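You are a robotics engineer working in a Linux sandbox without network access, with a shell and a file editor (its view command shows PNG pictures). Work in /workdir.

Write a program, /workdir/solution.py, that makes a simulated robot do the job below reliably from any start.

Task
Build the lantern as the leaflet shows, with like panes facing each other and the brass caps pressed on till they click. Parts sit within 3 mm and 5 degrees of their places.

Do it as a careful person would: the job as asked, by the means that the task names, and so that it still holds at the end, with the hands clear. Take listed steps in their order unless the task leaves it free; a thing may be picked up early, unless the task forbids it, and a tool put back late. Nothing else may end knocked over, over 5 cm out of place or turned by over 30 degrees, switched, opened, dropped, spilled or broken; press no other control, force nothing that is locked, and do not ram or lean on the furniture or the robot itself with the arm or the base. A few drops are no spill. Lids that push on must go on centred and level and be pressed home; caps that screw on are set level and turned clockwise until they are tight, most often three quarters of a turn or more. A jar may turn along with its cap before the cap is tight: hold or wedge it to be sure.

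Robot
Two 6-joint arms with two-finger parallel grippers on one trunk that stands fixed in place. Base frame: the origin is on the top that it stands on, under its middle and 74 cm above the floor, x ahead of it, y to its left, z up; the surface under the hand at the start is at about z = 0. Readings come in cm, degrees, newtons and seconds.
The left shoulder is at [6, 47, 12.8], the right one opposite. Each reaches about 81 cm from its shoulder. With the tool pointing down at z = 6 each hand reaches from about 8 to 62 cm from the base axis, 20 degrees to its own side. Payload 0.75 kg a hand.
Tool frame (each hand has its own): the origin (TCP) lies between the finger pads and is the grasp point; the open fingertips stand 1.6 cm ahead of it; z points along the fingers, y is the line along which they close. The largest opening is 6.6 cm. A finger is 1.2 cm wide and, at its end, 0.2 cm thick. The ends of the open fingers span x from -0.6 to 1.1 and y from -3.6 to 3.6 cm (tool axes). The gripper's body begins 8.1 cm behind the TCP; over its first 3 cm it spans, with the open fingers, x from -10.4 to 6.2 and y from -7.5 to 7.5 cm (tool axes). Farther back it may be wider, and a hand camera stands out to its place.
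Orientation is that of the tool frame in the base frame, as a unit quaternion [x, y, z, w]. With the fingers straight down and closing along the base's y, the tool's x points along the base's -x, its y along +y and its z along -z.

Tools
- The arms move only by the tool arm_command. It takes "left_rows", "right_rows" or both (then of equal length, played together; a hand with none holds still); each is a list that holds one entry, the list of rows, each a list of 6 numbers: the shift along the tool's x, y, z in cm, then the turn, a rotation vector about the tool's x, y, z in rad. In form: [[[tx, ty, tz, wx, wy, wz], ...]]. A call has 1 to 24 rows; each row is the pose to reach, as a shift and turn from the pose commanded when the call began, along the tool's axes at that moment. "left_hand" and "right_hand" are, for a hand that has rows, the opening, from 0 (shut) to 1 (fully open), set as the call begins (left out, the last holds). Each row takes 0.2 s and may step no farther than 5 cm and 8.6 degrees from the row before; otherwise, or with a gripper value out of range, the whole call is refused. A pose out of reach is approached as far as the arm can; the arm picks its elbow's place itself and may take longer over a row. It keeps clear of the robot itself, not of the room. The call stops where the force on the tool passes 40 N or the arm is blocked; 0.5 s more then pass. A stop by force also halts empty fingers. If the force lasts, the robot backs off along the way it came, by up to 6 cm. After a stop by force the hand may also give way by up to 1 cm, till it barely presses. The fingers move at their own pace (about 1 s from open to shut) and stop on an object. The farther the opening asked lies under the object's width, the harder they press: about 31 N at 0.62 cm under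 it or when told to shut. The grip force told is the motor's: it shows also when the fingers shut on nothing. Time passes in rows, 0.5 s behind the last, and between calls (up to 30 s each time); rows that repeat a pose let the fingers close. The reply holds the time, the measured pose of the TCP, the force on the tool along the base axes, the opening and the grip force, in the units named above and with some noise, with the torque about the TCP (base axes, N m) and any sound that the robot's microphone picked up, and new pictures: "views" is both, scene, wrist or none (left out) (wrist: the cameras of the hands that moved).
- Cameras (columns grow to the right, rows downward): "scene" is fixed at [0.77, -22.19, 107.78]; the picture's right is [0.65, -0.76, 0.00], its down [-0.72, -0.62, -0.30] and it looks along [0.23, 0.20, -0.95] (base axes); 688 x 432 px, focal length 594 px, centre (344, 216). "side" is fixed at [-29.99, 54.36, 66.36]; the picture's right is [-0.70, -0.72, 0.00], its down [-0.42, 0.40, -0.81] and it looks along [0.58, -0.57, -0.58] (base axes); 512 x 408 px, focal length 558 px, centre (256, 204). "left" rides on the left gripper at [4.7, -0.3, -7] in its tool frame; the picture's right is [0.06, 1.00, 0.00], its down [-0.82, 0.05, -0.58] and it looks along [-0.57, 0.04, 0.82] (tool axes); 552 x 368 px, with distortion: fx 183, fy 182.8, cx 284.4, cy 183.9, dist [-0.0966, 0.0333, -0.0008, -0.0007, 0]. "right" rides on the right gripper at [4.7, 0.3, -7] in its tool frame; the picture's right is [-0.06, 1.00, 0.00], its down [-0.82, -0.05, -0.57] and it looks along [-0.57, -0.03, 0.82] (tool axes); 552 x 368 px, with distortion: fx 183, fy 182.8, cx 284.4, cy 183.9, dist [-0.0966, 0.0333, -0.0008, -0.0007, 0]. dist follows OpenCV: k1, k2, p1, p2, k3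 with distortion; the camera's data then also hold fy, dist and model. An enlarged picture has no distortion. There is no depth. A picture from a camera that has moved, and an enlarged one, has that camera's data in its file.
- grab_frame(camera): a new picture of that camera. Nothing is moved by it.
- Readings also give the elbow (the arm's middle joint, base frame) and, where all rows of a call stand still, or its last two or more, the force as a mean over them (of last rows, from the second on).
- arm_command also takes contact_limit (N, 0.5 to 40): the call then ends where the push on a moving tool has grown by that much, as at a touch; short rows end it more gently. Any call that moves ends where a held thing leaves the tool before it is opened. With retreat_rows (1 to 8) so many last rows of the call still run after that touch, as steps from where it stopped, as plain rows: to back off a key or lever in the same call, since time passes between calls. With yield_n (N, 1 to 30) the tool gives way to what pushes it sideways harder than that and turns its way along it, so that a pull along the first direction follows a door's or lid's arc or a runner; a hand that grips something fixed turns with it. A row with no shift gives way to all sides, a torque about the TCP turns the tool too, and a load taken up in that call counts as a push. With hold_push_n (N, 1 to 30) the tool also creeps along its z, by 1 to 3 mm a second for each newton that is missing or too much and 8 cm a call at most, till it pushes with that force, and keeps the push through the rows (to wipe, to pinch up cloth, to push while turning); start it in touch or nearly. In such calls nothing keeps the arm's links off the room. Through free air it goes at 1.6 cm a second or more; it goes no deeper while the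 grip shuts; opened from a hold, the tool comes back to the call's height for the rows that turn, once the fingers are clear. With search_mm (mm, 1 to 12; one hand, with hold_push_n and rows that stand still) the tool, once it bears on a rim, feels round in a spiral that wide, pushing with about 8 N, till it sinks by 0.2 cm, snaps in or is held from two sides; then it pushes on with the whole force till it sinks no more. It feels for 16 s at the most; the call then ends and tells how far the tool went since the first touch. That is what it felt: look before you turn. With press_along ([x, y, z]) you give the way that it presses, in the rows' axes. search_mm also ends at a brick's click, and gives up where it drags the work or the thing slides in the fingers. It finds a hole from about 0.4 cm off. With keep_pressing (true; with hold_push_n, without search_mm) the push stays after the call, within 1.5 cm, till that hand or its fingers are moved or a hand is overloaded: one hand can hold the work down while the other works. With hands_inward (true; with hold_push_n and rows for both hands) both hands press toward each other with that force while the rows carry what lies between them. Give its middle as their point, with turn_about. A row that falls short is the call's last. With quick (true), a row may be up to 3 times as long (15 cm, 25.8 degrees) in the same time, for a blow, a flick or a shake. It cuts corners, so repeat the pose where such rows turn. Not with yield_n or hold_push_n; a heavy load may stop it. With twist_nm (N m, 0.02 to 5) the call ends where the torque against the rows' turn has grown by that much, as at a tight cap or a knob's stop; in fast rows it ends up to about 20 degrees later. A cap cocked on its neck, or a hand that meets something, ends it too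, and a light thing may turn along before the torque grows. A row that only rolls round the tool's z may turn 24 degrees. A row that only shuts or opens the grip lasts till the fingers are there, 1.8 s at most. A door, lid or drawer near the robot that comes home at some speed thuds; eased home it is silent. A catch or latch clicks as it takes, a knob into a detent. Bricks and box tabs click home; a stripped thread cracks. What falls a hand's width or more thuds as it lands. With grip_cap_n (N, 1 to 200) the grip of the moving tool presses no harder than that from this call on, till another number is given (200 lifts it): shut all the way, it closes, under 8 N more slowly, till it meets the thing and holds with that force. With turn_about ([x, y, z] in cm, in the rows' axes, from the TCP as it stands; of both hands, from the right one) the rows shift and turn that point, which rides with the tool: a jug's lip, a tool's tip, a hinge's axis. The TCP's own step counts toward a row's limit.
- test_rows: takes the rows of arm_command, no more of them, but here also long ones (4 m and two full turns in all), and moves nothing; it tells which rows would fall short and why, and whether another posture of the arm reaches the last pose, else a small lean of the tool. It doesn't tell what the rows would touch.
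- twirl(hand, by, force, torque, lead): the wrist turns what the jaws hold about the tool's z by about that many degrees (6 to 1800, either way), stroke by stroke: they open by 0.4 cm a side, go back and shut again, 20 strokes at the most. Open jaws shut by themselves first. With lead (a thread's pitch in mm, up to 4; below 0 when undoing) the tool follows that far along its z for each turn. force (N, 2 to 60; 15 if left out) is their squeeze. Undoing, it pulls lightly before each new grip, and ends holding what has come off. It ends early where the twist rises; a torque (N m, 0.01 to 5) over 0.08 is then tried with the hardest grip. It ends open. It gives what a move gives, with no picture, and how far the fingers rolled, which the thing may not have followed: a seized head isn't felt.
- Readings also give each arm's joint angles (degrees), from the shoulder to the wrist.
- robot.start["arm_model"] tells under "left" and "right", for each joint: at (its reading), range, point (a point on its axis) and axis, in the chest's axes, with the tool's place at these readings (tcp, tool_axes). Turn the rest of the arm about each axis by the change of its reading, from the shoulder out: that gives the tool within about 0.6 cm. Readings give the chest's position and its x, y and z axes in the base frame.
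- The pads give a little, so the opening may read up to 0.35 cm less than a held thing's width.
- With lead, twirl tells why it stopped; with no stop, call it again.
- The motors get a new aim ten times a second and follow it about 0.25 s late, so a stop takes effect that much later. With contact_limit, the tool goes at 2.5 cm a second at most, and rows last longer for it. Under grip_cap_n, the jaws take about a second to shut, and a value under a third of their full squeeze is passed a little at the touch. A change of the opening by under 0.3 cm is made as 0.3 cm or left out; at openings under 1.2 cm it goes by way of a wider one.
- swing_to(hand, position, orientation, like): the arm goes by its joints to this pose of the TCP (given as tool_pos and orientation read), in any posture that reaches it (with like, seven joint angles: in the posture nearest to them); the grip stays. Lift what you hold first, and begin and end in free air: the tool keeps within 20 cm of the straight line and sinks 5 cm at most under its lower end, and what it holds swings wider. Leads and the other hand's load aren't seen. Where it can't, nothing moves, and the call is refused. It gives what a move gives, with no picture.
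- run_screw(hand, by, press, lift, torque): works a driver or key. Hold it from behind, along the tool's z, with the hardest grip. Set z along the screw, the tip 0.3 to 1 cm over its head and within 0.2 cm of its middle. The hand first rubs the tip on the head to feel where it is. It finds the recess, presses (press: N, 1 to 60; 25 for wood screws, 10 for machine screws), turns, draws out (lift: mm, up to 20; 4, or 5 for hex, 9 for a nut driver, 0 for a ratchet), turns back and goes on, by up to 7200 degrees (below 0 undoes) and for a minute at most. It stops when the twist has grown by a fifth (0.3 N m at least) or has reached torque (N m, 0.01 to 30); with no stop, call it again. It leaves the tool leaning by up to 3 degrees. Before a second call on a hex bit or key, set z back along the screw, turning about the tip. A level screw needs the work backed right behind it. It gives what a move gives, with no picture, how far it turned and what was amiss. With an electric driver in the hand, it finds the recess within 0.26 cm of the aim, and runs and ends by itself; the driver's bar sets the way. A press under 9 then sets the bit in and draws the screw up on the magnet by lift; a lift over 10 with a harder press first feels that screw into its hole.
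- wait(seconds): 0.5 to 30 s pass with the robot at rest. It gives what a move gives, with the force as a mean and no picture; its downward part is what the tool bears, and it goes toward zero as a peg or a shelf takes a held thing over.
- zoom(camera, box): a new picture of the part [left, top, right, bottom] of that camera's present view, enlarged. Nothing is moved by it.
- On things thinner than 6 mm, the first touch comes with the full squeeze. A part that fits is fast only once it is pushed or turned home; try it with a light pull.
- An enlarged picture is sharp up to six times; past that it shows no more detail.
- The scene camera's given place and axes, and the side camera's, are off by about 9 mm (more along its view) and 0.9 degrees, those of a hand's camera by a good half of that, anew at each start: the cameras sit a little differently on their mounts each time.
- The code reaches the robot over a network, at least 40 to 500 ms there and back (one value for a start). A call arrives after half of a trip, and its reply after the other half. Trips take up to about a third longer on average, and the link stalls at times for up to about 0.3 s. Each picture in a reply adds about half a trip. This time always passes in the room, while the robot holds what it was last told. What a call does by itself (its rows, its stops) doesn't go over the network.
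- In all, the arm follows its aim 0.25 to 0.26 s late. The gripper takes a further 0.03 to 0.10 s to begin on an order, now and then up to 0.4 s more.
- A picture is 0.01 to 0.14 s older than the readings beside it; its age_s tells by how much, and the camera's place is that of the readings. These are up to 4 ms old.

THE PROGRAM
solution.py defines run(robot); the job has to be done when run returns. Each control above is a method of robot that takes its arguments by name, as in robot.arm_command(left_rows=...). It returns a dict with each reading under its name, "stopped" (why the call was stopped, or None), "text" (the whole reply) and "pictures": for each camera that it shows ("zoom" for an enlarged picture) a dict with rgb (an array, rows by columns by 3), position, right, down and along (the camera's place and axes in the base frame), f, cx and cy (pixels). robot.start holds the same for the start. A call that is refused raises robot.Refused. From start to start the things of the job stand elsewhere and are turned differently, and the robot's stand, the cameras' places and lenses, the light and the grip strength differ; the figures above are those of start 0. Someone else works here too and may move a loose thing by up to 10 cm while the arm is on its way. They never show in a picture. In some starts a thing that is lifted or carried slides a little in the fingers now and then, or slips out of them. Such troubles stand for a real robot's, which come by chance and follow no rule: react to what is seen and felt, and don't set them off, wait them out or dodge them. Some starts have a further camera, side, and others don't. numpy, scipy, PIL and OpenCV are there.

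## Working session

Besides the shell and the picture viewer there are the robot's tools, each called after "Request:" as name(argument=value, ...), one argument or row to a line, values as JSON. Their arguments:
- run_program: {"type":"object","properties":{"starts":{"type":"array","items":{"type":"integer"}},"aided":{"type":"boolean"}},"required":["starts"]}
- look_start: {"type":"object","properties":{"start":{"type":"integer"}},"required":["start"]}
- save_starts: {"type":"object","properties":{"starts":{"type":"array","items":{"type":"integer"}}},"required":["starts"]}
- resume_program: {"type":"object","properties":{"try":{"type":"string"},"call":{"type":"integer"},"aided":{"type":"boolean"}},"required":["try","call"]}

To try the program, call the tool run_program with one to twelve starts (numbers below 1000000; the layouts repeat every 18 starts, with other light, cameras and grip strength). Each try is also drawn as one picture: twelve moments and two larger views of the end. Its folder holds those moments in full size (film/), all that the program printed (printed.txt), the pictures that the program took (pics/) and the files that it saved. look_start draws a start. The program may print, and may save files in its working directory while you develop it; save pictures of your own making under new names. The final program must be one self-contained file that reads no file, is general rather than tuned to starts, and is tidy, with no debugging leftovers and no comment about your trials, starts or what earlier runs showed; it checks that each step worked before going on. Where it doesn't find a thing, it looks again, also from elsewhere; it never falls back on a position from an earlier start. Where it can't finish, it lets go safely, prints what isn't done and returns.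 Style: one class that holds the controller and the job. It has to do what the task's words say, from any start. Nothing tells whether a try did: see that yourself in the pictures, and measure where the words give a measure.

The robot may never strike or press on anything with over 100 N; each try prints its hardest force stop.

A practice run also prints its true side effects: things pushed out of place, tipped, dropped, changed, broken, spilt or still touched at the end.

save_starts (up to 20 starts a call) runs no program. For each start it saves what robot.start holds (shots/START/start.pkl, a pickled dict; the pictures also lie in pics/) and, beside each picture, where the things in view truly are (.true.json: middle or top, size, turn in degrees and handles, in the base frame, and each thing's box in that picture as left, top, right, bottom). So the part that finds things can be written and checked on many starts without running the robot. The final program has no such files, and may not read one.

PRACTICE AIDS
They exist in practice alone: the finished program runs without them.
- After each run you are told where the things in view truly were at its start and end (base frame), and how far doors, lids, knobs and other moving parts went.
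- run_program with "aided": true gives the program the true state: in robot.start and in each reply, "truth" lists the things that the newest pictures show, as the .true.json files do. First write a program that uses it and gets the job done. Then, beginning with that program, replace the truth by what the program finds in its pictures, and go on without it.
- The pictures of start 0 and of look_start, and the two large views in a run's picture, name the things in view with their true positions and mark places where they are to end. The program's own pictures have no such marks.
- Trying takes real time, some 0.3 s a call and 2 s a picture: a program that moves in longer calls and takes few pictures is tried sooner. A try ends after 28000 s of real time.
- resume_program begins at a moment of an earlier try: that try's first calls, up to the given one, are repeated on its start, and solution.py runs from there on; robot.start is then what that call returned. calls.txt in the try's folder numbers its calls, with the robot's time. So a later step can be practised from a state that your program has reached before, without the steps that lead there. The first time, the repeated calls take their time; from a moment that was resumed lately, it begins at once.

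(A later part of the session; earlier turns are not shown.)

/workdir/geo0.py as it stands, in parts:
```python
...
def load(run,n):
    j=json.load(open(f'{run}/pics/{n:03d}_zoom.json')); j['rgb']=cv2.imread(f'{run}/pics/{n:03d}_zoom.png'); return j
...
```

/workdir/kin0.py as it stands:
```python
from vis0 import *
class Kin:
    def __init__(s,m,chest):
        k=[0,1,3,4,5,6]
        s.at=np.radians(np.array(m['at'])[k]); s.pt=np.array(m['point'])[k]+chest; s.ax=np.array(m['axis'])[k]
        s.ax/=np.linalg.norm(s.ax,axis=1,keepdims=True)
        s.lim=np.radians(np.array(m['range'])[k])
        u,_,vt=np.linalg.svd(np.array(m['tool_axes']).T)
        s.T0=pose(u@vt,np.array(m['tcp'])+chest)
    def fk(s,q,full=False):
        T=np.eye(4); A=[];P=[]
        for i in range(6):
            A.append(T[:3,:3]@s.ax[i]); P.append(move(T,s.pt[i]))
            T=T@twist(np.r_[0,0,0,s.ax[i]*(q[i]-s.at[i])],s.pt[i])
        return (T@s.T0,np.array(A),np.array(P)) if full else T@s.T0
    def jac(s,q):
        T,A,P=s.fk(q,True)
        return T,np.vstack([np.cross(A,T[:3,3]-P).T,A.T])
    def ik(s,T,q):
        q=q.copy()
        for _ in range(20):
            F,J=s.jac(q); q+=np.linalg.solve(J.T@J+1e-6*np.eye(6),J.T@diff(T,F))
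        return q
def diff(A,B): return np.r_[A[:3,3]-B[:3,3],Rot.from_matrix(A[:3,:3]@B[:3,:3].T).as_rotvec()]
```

```bash
cd /workdir; ls; cat vis0.py; cat exlib.py
```

```text
dump.py
ex1.py
ex2.py
ex3.py
ex4.py
exlib.py
fitk.py
fr.py
geo0.py
kin0.py
meas.py
pics
pnp1.py
runs
sheet.py
shots
solution.py
start0
v
vis0.py
import numpy as np, cv2
from scipy.spatial.transform import Rotation as Rot
def pose(R=None,p=(0,0,0)):
    T=np.eye(4); T[:3,3]=p
    if R is not None: T[:3,:3]=R
    return T
def inv(T):
    return pose(T[:3,:3].T,-T[:3,:3].T@T[:3,3])
def move(T,P): return P@T[:3,:3].T+T[:3,3]
def twist(x,about):
    R=Rot.from_rotvec(x[3:]).as_matrix()
    return pose(R,about-R@about+x[:3])
def seg(a,b,ds=0.25,trim=0.08):
    a,b=np.array(a,float),np.array(b,float); L=np.linalg.norm(b-a); t=(b-a)/L
    n=max(2,int(L/ds)); s=np.linspace(min(trim+ds/2,L*.3),L-min(trim+ds/2,L*.3),n)
    return np.hstack([a+s[:,None]*t,np.tile(t,(n,1))])
def rect(c,hx,hy,z,ds=0.25):
    P=[(c[0]+i*hx,c[1]+j*hy,z) for i,j in((-1,-1),(1,-1),(1,1),(-1,1))]
    return np.vstack([seg(P[k],P[(k+1)%4],ds) for k in range(4)])
def circ(c,r,z,ds=0.25):
    a=np.linspace(0,2*np.pi,max(12,int(2*np.pi*r/ds)),endpoint=False)
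    return np.c_[c[0]+r*np.cos(a),c[1]+r*np.sin(a),z+0*a,-np.sin(a),np.cos(a),0*a]
class View:
    def __init__(s,p):
        s.rgb=p['rgb']; s.f=p['f']; s.c=np.array([p['cx'],p['cy']])
        R=np.array([p['right'],p['down'],p['along']]).T
        u,_,vt=np.linalg.svd(R)
        s.T=pose(u@vt,p['position'])
        s.h,s.w=s.rgb.shape[:2]
        s.img=cv2.GaussianBlur(np.sqrt(s.rgb.astype(np.float32)+4),(0,0),0.7)
        s._maps=None
    def proj(s,Pc): return Pc[...,:2]/np.maximum(Pc[...,2:],1e-3)*s.f+s.c
    def maps(s):
        if s._maps is None:
            g=cv2.GaussianBlur(s.img,(0,0),0.6)
            gx=cv2.Sobel(g,-1,1,0,scale=1/8); gy=cv2.Sobel(g,-1,0,1,scale=1/8)
            M=[]
            for k in range(8):
                a=k*np.pi/8; n=np.array([np.cos(a),np.sin(a)])
                d=gx*np.float32(n[0])+gy*np.float32(n[1]); t=-gx*np.float32(n[1])+gy*np.float32(n[0])
                m=np.maximum(np.sqrt((d*d).mean(2))-1.5*np.sqrt((t*t).mean(2)),0)
                m=np.maximum(m-cv2.GaussianBlur(m,(0,0),3),0)
                M.append(m/(m+0.15))
            s._maps=np.array(M)
        return s._maps
def samples(v,E,Tco):
    P=move(Tco,E[:,:3]); D=E[:,3:6]@Tco[:3,:3].T
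    uv=v.proj(P); t=v.proj(P+0.01*D)-uv; t/=np.linalg.norm(t,axis=1,keepdims=True)+1e-12
    return P,uv,t,np.c_[-t[:,1],t[:,0]]
def jac(v,P,about):
    z=P[:,2]; A=np.zeros((len(P),2,3)); A[:,0,0]=A[:,1,1]=v.f/z; A[:,0,2]=-v.f*P[:,0]/z**2; A[:,1,2]=-v.f*P[:,1]/z**2
    r=P-about
    return np.concatenate([A,np.cross(r[:,None,:],A)],2)
def profile(v,uv,t,n,R):
    k=np.arange(-R-1,R+2); a=np.array([-2,-1,0,1,2.])
    G=(uv[:,None,None,:]+k[None,:,None,None]*n[:,None,None,:]+a[None,None,:,None]*t[:,None,None,:]).astype(np.float32)
    G=G.reshape(len(uv),-1,2)-0.5
    I=cv2.remap(v.img,G[...,0],G[...,1],cv2.INTER_LINEAR,borderMode=cv2.BORDER_REPLICATE).reshape(len(uv),len(k),len(a),3).mean(2)
    d=(I[:,2:]-I[:,:-2])/2
    return np.sqrt((d*d).mean(2))
def peaks(g,sig):
    R=(g.shape[1]-1)//2
    l,m,r=g[:,:-2],g[:,1:-1],g[:,2:]
    ok=(m>l)&(m>=r)&(m>0.06)
    off=np.arange(-R+1,R)+0.5*(l-r)/np.minimum(l-2*m+r,-1e-6)
    st=m/(m+0.2)
    w=ok*st*np.exp(-0.5*(np.clip(off,-99,99)/sig)**2)
    i=w.argmax(1); j=np.arange(len(g))
    return off[j,i],(ok*st)[j,i]
def refine(v,E,Tco,sigs=(6,4,3,2,1.5,1,1),prior=None,about=None):
    for sig in sigs:
        P,uv,t,n=samples(v,E,Tco)
        ok=(P[:,2]>1)&(uv[:,0]>3)&(uv[:,0]<v.w-3)&(uv[:,1]>3)&(uv[:,1]<v.h-3)
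        P,uv,t,n=P[ok],uv[ok],t[ok],n[ok]
        ab=P.mean(0)
        d,st=peaks(profile(v,uv,t,n,int(2*sig+2)),sig)
        J=np.einsum('ni,nij->nj',n,jac(v,P,ab))
        x=np.zeros(6)
        for it in range(4):
            w=st/(1+((d-J@x)/(0.6*sig))**2)**2
            H=J.T@(J*w[:,None])+np.diag([1,1,1,100,100,100])*.1
            x=np.linalg.solve(H,J.T@(w*np.clip(d,-50,50)))
        Tco=twist(x,ab)@Tco
    r=d-J@x
    return Tco,float(np.mean(st*(abs(r)<1))),dict(ok=ok,r=r,st=st,uv=uv,n=n)
def coarse(v,E,Tco,sp,sr,rng=np.random.default_rng(0)):
    P,uv,t,n=samples(v,E,Tco)
    ok=np.where((P[:,2]>1)&(uv[:,0]>-20)&(uv[:,0]<v.w+20)&(uv[:,1]>-20)&(uv[:,1]<v.h+20))[0]
    ok=ok[np.linspace(0,len(ok)-1,min(len(ok),250)).astype(int)]
    P,uv,n=P[ok],uv[ok],n[ok]
    o=np.round(np.arctan2(n[:,1],n[:,0])/(np.pi/8)).astype(int)%8
    X=rng.normal(size=(4000,6))*np.r_[[sp]*3,[sr]*3]; sc=np.r_[[sp]*3,[sr]*3]
    for blur,shr in((6,.3),(4,.15),(3,.08),(2,.04),(1,.02)):
        M=np.array([cv2.GaussianBlur(cv2.dilate(m,np.ones((blur+1,blur+1))),(0,0),blur*.7) for m in v.maps()])
        Rm=Rot.from_rotvec(X[:,3:]).as_matrix()
        U=v.proj(np.einsum('kij,nj->kni',Rm,P)+X[:,None,:3]).astype(int)
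        ins=(U[...,0]>=0)&(U[...,0]<v.w)&(U[...,1]>=0)&(U[...,1]<v.h)
        S=(M[o,np.clip(U[...,1],0,v.h-1),np.clip(U[...,0],0,v.w-1)]*ins).mean(1)
        top=X[np.argsort(-S)[:40]]
        X=np.vstack([top,np.repeat(top,50,0)+rng.normal(size=(2000,6))*sc*shr])
    return twist(top[0],np.zeros(3))@Tco
def draw(v,E,Tco,im=None,col=(0,255,0),sc=1):
    if im is None: im=cv2.resize(v.rgb[:,:,::-1],None,fx=sc,fy=sc,interpolation=cv2.INTER_CUBIC)
    P,uv,t,n=samples(v,E,Tco)
    for p in uv[P[:,2]>1]*sc:
        if 0<=p[0]<im.shape[1] and 0<=p[1]<im.shape[0]: im[int(p[1]),int(p[0])]=col
    return im
def base_edges(S=0.765,RC=2.08):
    return np.vstack([rect((0,0),7,7,4.2,.4),rect((0,0),9.5,9.5,1.6,.4),circ((0,0),RC,4.2)]+[rect((i,j),S,S,4.2) for i in(-5,5) for j in(-5,5)])
import numpy as np, cv2, pickle, os, time
from scipy.spatial.transform import Rotation as Rot
np.set_printoptions(precision=2,suppress=True,linewidth=200)
DOWN=np.array([[-1.,0,0],[0,1,0],[0,0,-1]])
def Rz(d): return Rot.from_euler('z',d,degrees=True).as_matrix()
def Ry(d): return Rot.from_euler('y',d,degrees=True).as_matrix()
def Rx(d): return Rot.from_euler('x',d,degrees=True).as_matrix()
def pose(R=None,p=(0,0,0)):
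    T=np.eye(4); T[:3,3]=p
    if R is not None: T[:3,:3]=R
    return T
def inv(T): return pose(T[:3,:3].T,-T[:3,:3].T@T[:3,3])
def diff(A,B): return np.r_[A[:3,3]-B[:3,3],Rot.from_matrix(A[:3,:3]@B[:3,:3].T).as_rotvec(degrees=True)]
class Kin:
    def __init__(s,h):
        s.s=-1 if h=='left' else 1
        s.sh=np.array([6,-47*s.s,12.8]); s.o=5.955; s.a=30.; s.b=30.; s.c=19.98
        s.lim=np.array([[-175,175],[-104,70],[2,178],[-175,175],[-105,126],[-175,175.]])
    def fk(s,q):
        A=Rz(s.s*q[0])@Ry(q[1]); B=A@Ry(q[2]); R=B@Rz(s.s*q[3])@Ry(q[4])@Rz(s.s*q[5])
        return pose(R,s.sh+A@[s.o,0,s.a]+B[:,2]*s.b+R[:,2]*s.c)
    def jac(s,q):
        T=s.fk(q); return np.array([diff(s.fk(q+1e-3*e),T)*1e3 for e in np.eye(6)]).T
    def ik(s,T,near=None):
        w=T[:3,3]-T[:3,2]*s.c-s.sh
        q1=np.degrees(np.arctan2(w[1],w[0])); r=np.hypot(w[0],w[1]); d=np.linalg.norm(w)
        L=np.hypot(s.o,s.a); al=np.arctan2(s.o,s.a)
        c=(d*d-L*L-s.b**2)/(2*L*s.b)
        if abs(c)>1: return None
        e=np.arccos(c)
        q2=np.degrees(np.arctan2(r,w[2])-np.arctan2(s.b*np.sin(e),L+s.b*np.cos(e))-al); q3=np.degrees(e+al)
        M=(Rz(q1)@Ry(q2+q3)).T@T[:3,:3]
        a,b,c=Rot.from_matrix(M).as_euler('ZYZ',degrees=True)
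        sols=[np.array([s.s*q1,q2,q3,s.s*a,b,s.s*c]),np.array([s.s*q1,q2,q3,(s.s*a+360)%360-180,-b,(s.s*c+360)%360-180])]
        if near is None: return min(sols,key=lambda q:abs(q[3]))
        return min(sols,key=lambda q:abs(q-near).sum())
def tool(az,tilt,roll=0):
    "tool leaning towards azimuth az by tilt; roll 0: camera on the low side"
    return Rz(az)@Ry(-tilt)@DOWN@Rz(roll)
class Ex:
    def __init__(s,robot):
        s.r=robot; s.last=robot.start; s.log=[]; s.K={h:Kin(h) for h in('left','right')}
        s.cmd={h:s.q(h) for h in s.K}
        s.rec('start',robot.start)
    def pose(s,h): return pose(Rot.from_quat(s.last[h+'_orientation']).as_matrix(),s.last[h+'_tool_pos'])
    def q(s,h):
        q=np.array(s.last[h+'_joint angles'])[[0,1,3,4,5,6]]
        W=1/np.array([.012,.012,.012,.05,.05,.05])
        J=s.K[h].jac(q)*W[:,None]; r=diff(s.pose(h),s.K[h].fk(q))*W
        return q+np.linalg.solve(J.T@J+np.eye(6)/.035**2,J.T@r)
    def rec(s,tag,r):
        if 'left_tool_pos' in r: s.last=r
        e={k:v for k,v in r.items() if k!='pictures'}
        e['tag']=tag; e['cmd']=dict(s.cmd); e['q']={h:s.q(h) for h in s.K}; e['pictures']=r.get('pictures',{})
        e['read']={k:v for k,v in s.last.items() if k not in('pictures',)}
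        s.log.append(e)
    def save(s): pickle.dump(s.log,open('log.pkl','wb'))
    def show(s,h,tag,r):
        extra=[l for l in r['text'].split('\n') if not(l.startswith(('left_','right_','chest','clock')) or 'joints allow' in l)]
        print(tag,h,'t=%.1f'%r['clock'],s.pose(h)[:3,3],'q',s.q(h),'lag',s.cmd[h]-s.q(h),'F',r[h+'_wrist_force'],'w',r[h+'_width'],r['stopped'] or '',extra or '')
    def swing(s,h,p,R,tag='swing'):
        q=s.K[h].ik(pose(R,p))
        r=s.r.swing_to(hand=h,position=[float(x) for x in p],orientation=Rot.from_matrix(R).as_quat().tolist(),like=np.insert(q,2,0).tolist())
        s.cmd[h]=q; s.rec(tag,r); s.show(h,tag,r)
    def qs(s,h,Q,tag='q',**kw):
        T0=inv(s.K[h].fk(s.cmd[h])); rows=[]
        for q in Q:
            D=T0@s.K[h].fk(q); rows.append(D[:3,3].tolist()+Rot.from_matrix(D[:3,:3]).as_rotvec().tolist())
        if 'hand' in kw: kw[h+'_hand']=kw.pop('hand')
        r=s.r.arm_command(**{h+'_rows':[rows]},**kw)
        s.cmd[h]=np.array(Q[-1]); s.rec(tag,r); s.show(h,tag,r)
        return r
    def go(s,h,p,R,step=3.5,hold=0,tag='go',**kw):
        T0=s.K[h].fk(s.cmd[h]); d=diff(pose(R,p),T0)
        n=int(max(1,np.ceil(np.linalg.norm(d[:3])/step),np.ceil(np.linalg.norm(d[3:])/8)))
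        Q=[]; q=s.cmd[h]
        for k in range(1,n+1):
            q=s.K[h].ik(pose(Rot.from_rotvec(d[3:]*k/n,degrees=True).as_matrix()@T0[:3,:3],T0[:3,3]+d[:3]*k/n),q); Q.append(q)
        Q+=[q]*hold
        for i in range(0,len(Q),24): r=s.qs(h,Q[i:i+24],tag,**kw)
        return r
    def zoom(s,cam,box,tag='zoom'):
        r=s.r.zoom(camera=cam,box=box); s.rec(tag,r); s.log[-1]['cam']=cam; s.log[-1]['box']=box
        return r['pictures']['zoom']
    def grab(s,cam,tag='grab'):
        r=s.r.grab_frame(camera=cam); s.rec(tag,r); s.log[-1]['cam']=cam
        return r['pictures'][cam]
CAL={'left':(np.array([-2.27,-0.83,0.43,6.5,0.66,-0.68]),np.array([0.06,0.3,-0.38])),'right':(np.array([-0.09,-0.24,0.2,0.24,-0.82,-2.37]),np.array([-0.19,0.07,0.01]))}
def true(e,h,q=None):
    T=e.K[h].fk((e.q(h) if q is None else q)+CAL[h][0]); T[:3,3]+=CAL[h][1]; return T
def tq(e,h,T): 
    T=T.copy(); T[:3,3]-=CAL[h][1]; return e.K[h].ik(T,e.cmd[h])-CAL[h][0]
def tswing(e,h,p,R):
    T=pose(R,np.array(p)-CAL[h][1]); T=e.K[h].fk(e.K[h].ik(T)-CAL[h][0]); e.swing(h,T[:3,3],T[:3,:3])
def tgo(e,h,p,R,fix=1,step=2.5,**kw):
    q=tq(e,h,pose(R,p)); T=e.K[h].fk(q+np.array([0,-1,-.4,0,0,0]))
    r=e.go(h,T[:3,3],T[:3,:3],step=step,**kw)
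    for k in range(fix):
        r=e.qs(h,[e.cmd[h]+q-e.q(h)],tag='fix')
    print('   true',true(e,h)[:3,3],'want',p)
    return r
def aim(e,cam,P,zoom,tag):
    p=e.log[0]['pictures'][cam]
    if cam in CAL:
        T=true(e,cam)@inv(pose(Rot.from_quat(e.log[0][cam+'_orientation']).as_matrix(),e.log[0][cam+'_tool_pos']))@pose(np.array([p['right'],p['down'],p['along']]).T,p['position'])
    else: T=pose(np.array([p['right'],p['down'],p['along']]).T,p['position'])
    c=T[:3,:3].T@(np.array(P)-T[:3,3]); u=c[:2]/c[2]
    if cam in CAL: r2=u@u; u=u*(1-.0966*r2+.0333*r2*r2)
    u=u*p['f']+[p['cx'],p['cy']]; h,w=p['rgb'].shape[:2]
    a,b=w/zoom/2,h/zoom/2; u=np.clip(u,[a,b],[w-a,h-b])
    return e.zoom(cam,[int(u[0]-a),int(u[1]-b),int(u[0]+a),int(u[1]+b)],tag)
```

View /workdir/start0/pics/000_scene.png

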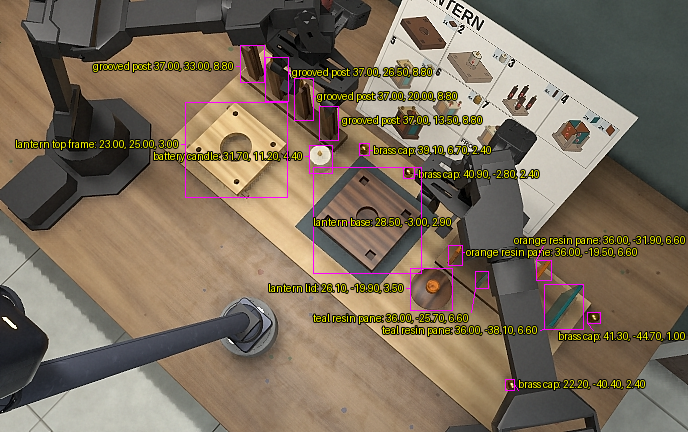

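View /workdir/start0/pics/000_side.png

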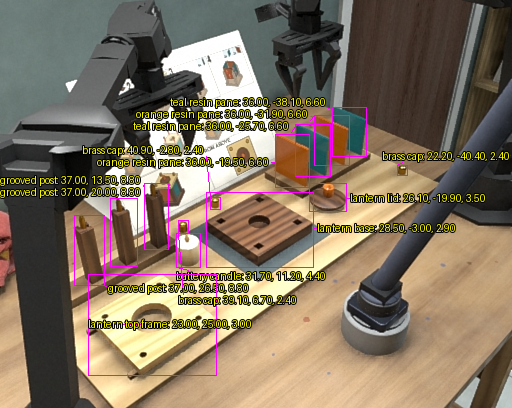

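```bash
cd /workdir; head -c 2500 v/dump.txt; ls v | head -100; ls runs; ls runs/008*; cat shots/0/pics/*scene.true.json | head -c 1200
```

```text
== start 0 ['scene', 'right', 'left', 'side'] [33.25, 12.21, 23.45] [31.02, -17.22, 25.76] [-0.02, -0.02, 12.79] sh [6.0, 47.0, 0.0] [6.0, -47.0, 0.0]
   cam scene [  0.8 -22.2 107.8] [ 0.23  0.2  -0.95] 593.5 (432, 688) None
   cam right [ 26.3 -16.9  32.8] [ 0.57 -0.04 -0.82] 183.0 (368, 552) [-0.0966  0.0333 -0.0008 -0.0007  0.    ]
   cam left [28.6 11.8 30.6] [ 0.57  0.04 -0.82] 183.0 (368, 552) [-0.0966  0.0333 -0.0008 -0.0007  0.    ]
   cam side [-30.   54.4  66.4] [ 0.58 -0.57 -0.58] 558.5 (408, 512) None
   battery candle [31.7, 11.2, 4.4] [4.0, 4.0, 5.9] 170.0 0 [1.4, 7.3] 
   brass cap [22.2, -40.4, 2.4] [1.8, 1.8, 2.0] -150.0 0 [1.4, 3.4] 
   brass cap [39.1, 6.7, 2.4] [1.8, 1.8, 2.0] 16.0 0 [1.4, 3.4] 
   brass cap [40.9, -2.8, 2.4] [1.8, 1.8, 2.0] 50.0 0 [1.4, 3.4] 
   brass cap [41.3, -44.7, 1.0] [1.8, 1.8, 2.0] 62.0 0 [0.0, 2.0] 
   grooved post [37.0, 13.5, 8.8] [2.2, 2.2, 14.4] -90.0 0 [1.6, 16.0] 
   grooved post [37.0, 20.0, 8.8] [2.2, 2.2, 14.4] -90.0 0 [1.6, 16.0] 
   grooved post [37.0, 26.5, 8.8] [2.2, 2.2, 14.4] -90.0 0 [1.6, 16.0] 
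   grooved post [37.0, 33.0, 8.8] [2.2, 2.2, 14.4] -90.0 0 [1.6, 16.0] 
   lantern base [28.5, -3.0, 2.9] [14.0, 14.0, 2.6] -90.0 0 [1.6, 4.2] 
   lantern lid [26.1, -19.9, 3.5] [7.4, 7.4, 4.2] -175.0 0 [1.4, 5.6] 
   lantern top frame [23.0, 25.0, 3.0] [13.6, 13.6, 1.4] -90.0 0 [2.3, 3.7] 
   orange resin pane [36.0, -31.9, 6.6] [8.7, 0.6, 10.4] 0.0 0 [1.4, 11.8] 
   orange resin pane [36.0, -19.5, 6.6] [8.7, 0.6, 10.4] 0.0 0 [1.4, 11.8] 
   teal resin pane [36.0, -38.1, 6.6] [8.7, 0.6, 10.4] 0.0 0 [1.4, 11.8] 
   teal resin pane [36.0, -25.7, 6.6] [8.7, 0.6, 10.4] 0.0 0 [1.4, 11.8] 
== start 1 ['scene', 'right', 'left', 'side'] [33.22, 12.26, 23.47] [33.65, -11.07, 23.47] [-0.0, 0.01, 12.79] sh [6.0, 47.0, 0.0] [6.0, -47.0, 0.0]
   cam scene [  3.  -34.2 107.2] [ 0.18  0.31 -0.93] 555.0 (432, 688) None
   cam right [ 29.  -10.8  30.6] [ 0.57 -0.04 -0.82] 183.0 (368, 552) [-0.0966  0.0333 -0.0008 -0.0007  0.    ]
   cam left [28.5 12.  30.6] [ 0.57  0.04 -0.82] 183.0 (368, 552) [-0.0966  0.0333 -0.0008 -0.0007  0.    ]
   cam side [-0.2 52.  90.3] [ 0.17 -0.56 -0.81] 526.6 (408, 512) None
   battery candle [9.3, -13.3, 3.0] [4.0, 4.0, 5.9] -14.0 0 [0.0, 5.9] 
   brass cap [14.3, -4.9, 2.4] [1.8, 1.8, 2.0] -22.0 0 [1.4, 3.4] 
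   brass cap [15.6, -27.4, 2.4] [1.8, 1.8, 2.0] 86.0 0 [1.4, 3.4] 
   brass cap [28.4, 7.9, 2.4] [1.8, 1.8, 2.0] 81.0 0 [1.4, 3.4] 
   brass cap [37.4, -45.2, 1.0] [1.8, 1.8, 2.0]a.png
b.png
cal1.pkl
dump.txt
s0.png
s1.png
scenes0.png
scenes1.png
scenes2.png
002_start3
003_start0
004_start0
005_start0
006_start0
007_start0
008_start0
008_start1
008_start20
runs/008_start0:
calls.txt
film
film.png
log.pkl
pics
printed.txt
solution.py

runs/008_start1:
calls.txt
film
film.png
log.pkl
pics
printed.txt
solution.py

runs/008_start20:
calls.txt
film
film.png
log.pkl
pics
printed.txt
solution.py
{"time_s": 0.0, "things": [{"name": "battery candle", "centre": [31.7, 11.2, 4.4], "size": [4.0, 4.0, 5.9], "yaw": 170.0, "tilt": 0, "foot_top_z": [1.4, 7.3], "box": [309, 145, 332, 173]}, {"name": "grooved post", "centre": [37.0, 33.0, 8.8], "size": [2.2, 2.2, 14.4], "yaw": -90.0, "tilt": 0, "foot_top_z": [1.6, 16.0], "box": [240, 45, 264, 82]}, {"name": "grooved post", "centre": [37.0, 26.5, 8.8], "size": [2.2, 2.2, 14.4], "yaw": -90.0, "tilt": 0, "foot_top_z": [1.6, 16.0], "box": [265, 57, 288, 101]}, {"name": "grooved post", "centre": [37.0, 20.0, 8.8], "size": [2.2, 2.2, 14.4], "yaw": -90.0, "tilt": 0, "foot_top_z": [1.6, 16.0], "box": [294, 78, 313, 120]}, {"name": "grooved post", "centre": [37.0, 13.5, 8.8], "size": [2.2, 2.2, 14.4], "yaw": -90.0, "tilt": 0, "foot_top_z": [1.6, 16.0], "box": [319, 106, 338, 140]}, {"name": "orange resin pane", "centre": [36.0, -19.5, 6.6], "size": [8.7, 0.6, 10.4], "yaw": 0.0, "tilt": 0, "foot_top_z": [1.4, 11.8], "box": [448, 245, 462, 265]}, {"name": "teal resin pane", "centre": [36.0, -25.7, 6.6], "size": [8.7, 0.6, 10.4], "yaw": 0.0, "tilt": 0, "foot_top_z": [1.4, 11.8], "box": [475, 271, 488, 288]}, {"name": "orange resin pane", "centre
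```

```bash
cd /workdir; cat ex2.py | head -60; cat fitk.py | head -60; python3 - <<'E'
import pickle
s=pickle.load(open('shots/0/start.pkl','rb'))
print(s.keys())
for k,p in s['pictures'].items(): print(k,{a:(b if a!='rgb' else b.shape) for a,b in p.items()})
E
```

```text
def run(robot):
    e=Ex(robot)
    try:
        e.swing('right',[24,-38,26],DOWN)
        h='left'
        e.swing(h,[28,10,21],Rz(30)@DOWN)
        q=e.cmd[h].copy()
        for k in range(6): e.qs(h,[q],tag='null')
        E=np.eye(6)
        for j,d,n in((0,1,1),(0,.05,20),(0,0,4),(5,2,1),(5,.1,12),(1,2,1),(1,.05,15),(4,2,1),(4,.1,12)):
            for k in range(n):
                q=q+E[j]*d
                e.qs(h,[q],tag='j%d'%j)
        for k in range(10):
            e.qs(h,[q+E[0]*.05*(i+1)/4 for i in range(4)]+[q+E[0]*.05]*4,tag='slow'); q=q+E[0]*.05
    finally: e.save()
from kin0 import *
import pickle
from scipy.optimize import least_squares
np.set_printoptions(precision=2,suppress=True,linewidth=200)
L=pickle.load(open('runs/003_start0/log.pkl','rb')); st=L[0]
C=pickle.load(open('v/cal1.pkl','rb'))
for h in('left','right'):
    K=Kin(st['arm_model'][h],np.array([0,0,12.8]))
    # zero pose geometry
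    T,A,P=K.fk(np.zeros(6),True); print(h,'zero\n',A,'\n',P,'\n',T)
    D=[c for c in C if c[0]==h]
    qs=[np.radians(np.array(c[1][h+'_joint angles'])[[0,1,3,4,5,6]]) for c in D]
    tools=[pose(Rot.from_quat(c[1][h+'_orientation']).as_matrix(),c[1][h+'_tool_pos']) for c in D]
    print('fk err',np.abs([diff(K.fk(q),t)*[1,1,1,57,57,57] for q,t in zip(qs,tools)]).max(0))
    M=[inv(t)@c[2] for t,c in zip(tools,D)]
    print('mount',np.round(np.mean(M,0),4).tolist(),np.std(M,0).max())
    M=M[0]
    for mode in (0,1,2):
      def f(x):
        r=[]
        for q,c in zip(qs,D):
            F=K.fk(q)
            dq=x[:6].copy()
            G=K.fk(q+dq)
            Tm=G@inv(F)@c[2]@twist(x[6:12],np.zeros(3))
            if mode>=1: Tm[:3,3]+=x[12:15]
            if mode>=2: Tm=twist(np.r_[0,0,0,x[15:18]],Tm[:3,3])@Tm
            r.append(diff(Tm,c[3])*[1,1,1,20,20,20]/0.03)
        return np.r_[np.concatenate(r),x[:6]/0.05,x[6:9]/0.5,x[9:12]/0.01,x[12:15]/1,x[15:]/0.05]
      s=least_squares(f,np.zeros(18)); x=s.x
      print(mode,'dq',np.degrees(x[:6]),'mount',x[6:9],np.degrees(x[9:12]),'shift',x[12:15],np.degrees(x[15:]))
      r=s.fun[:6*len(D)].reshape(-1,6)*0.03*[1,1,1,57/20,57/20,57/20]
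      print(r.std(0))
      if mode==1: print(r)
dict_keys(['stopped', 'text', 'clock', 'left_tool_pos', 'left_orientation', 'left_wrist_force', 'left_torque', 'left_width', 'left_grip_force', 'left_joint angles', 'left_elbow', 'right_tool_pos', 'right_orientation', 'right_wrist_force', 'right_torque', 'right_width', 'right_grip_force', 'right_joint angles', 'right_elbow', 'chest position', 'chest axes', 'pictures', 'arm_model'])
scene {'position': array([  0.77, -22.19, 107.78]), 'right': array([ 0.6532, -0.7572,  0.    ]), 'down': array([-0.7215, -0.6225, -0.3033]), 'along': array([ 0.2296,  0.1981, -0.9529]), 'f': 593.5, 'cx': 344.0, 'cy': 216.0, 'age_s': 0.03, 'rgb': (432, 688, 3)}
right {'position': array([ 26.28, -16.93,  32.82]), 'right': array([ 0.0587,  0.9982, -0.0082]), 'down': array([ 0.82  , -0.0435,  0.5707]), 'along': array([ 0.5693, -0.0403, -0.8211]), 'f': 183.0, 'cx': 284.4, 'cy': 183.9, 'fy': 182.8, 'dist': array([-0.0966,  0.0333, -0.0008, -0.0007,  0.    ]), 'model': 'radial', 'age_s': 0.032, 'rgb': (368, 552, 3)}
left {'position': array([28.65, 11.83, 30.57]), 'right': array([-0.0592,  0.9982,  0.012 ]), 'down': array([0.8221, 0.042 , 0.5678]), 'along': array([ 0.5662,  0.0435, -0.8231]), 'f': 183.0, 'cx': 284.4, 'cy': 183.9, 'fy': 182.8, 'dist': array([-0.0966,  0.0333, -0.0008, -0.0007,  0.    ]), 'model': 'radial', 'age_s': 0.051, 'rgb': (368, 552, 3)}
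side {'position': array([-29.99,  54.36,  66.36]), 'right': array([-0.6958, -0.7182,  0.    ]), 'down': array([-0.4179,  0.4049, -0.8133]), 'along': array([ 0.5841, -0.5659, -0.5819]), 'f': 558.5, 'cx': 256.0, 'cy': 204.0, 'age_s': 0.048, 'rgb': (408, 512, 3)}
```

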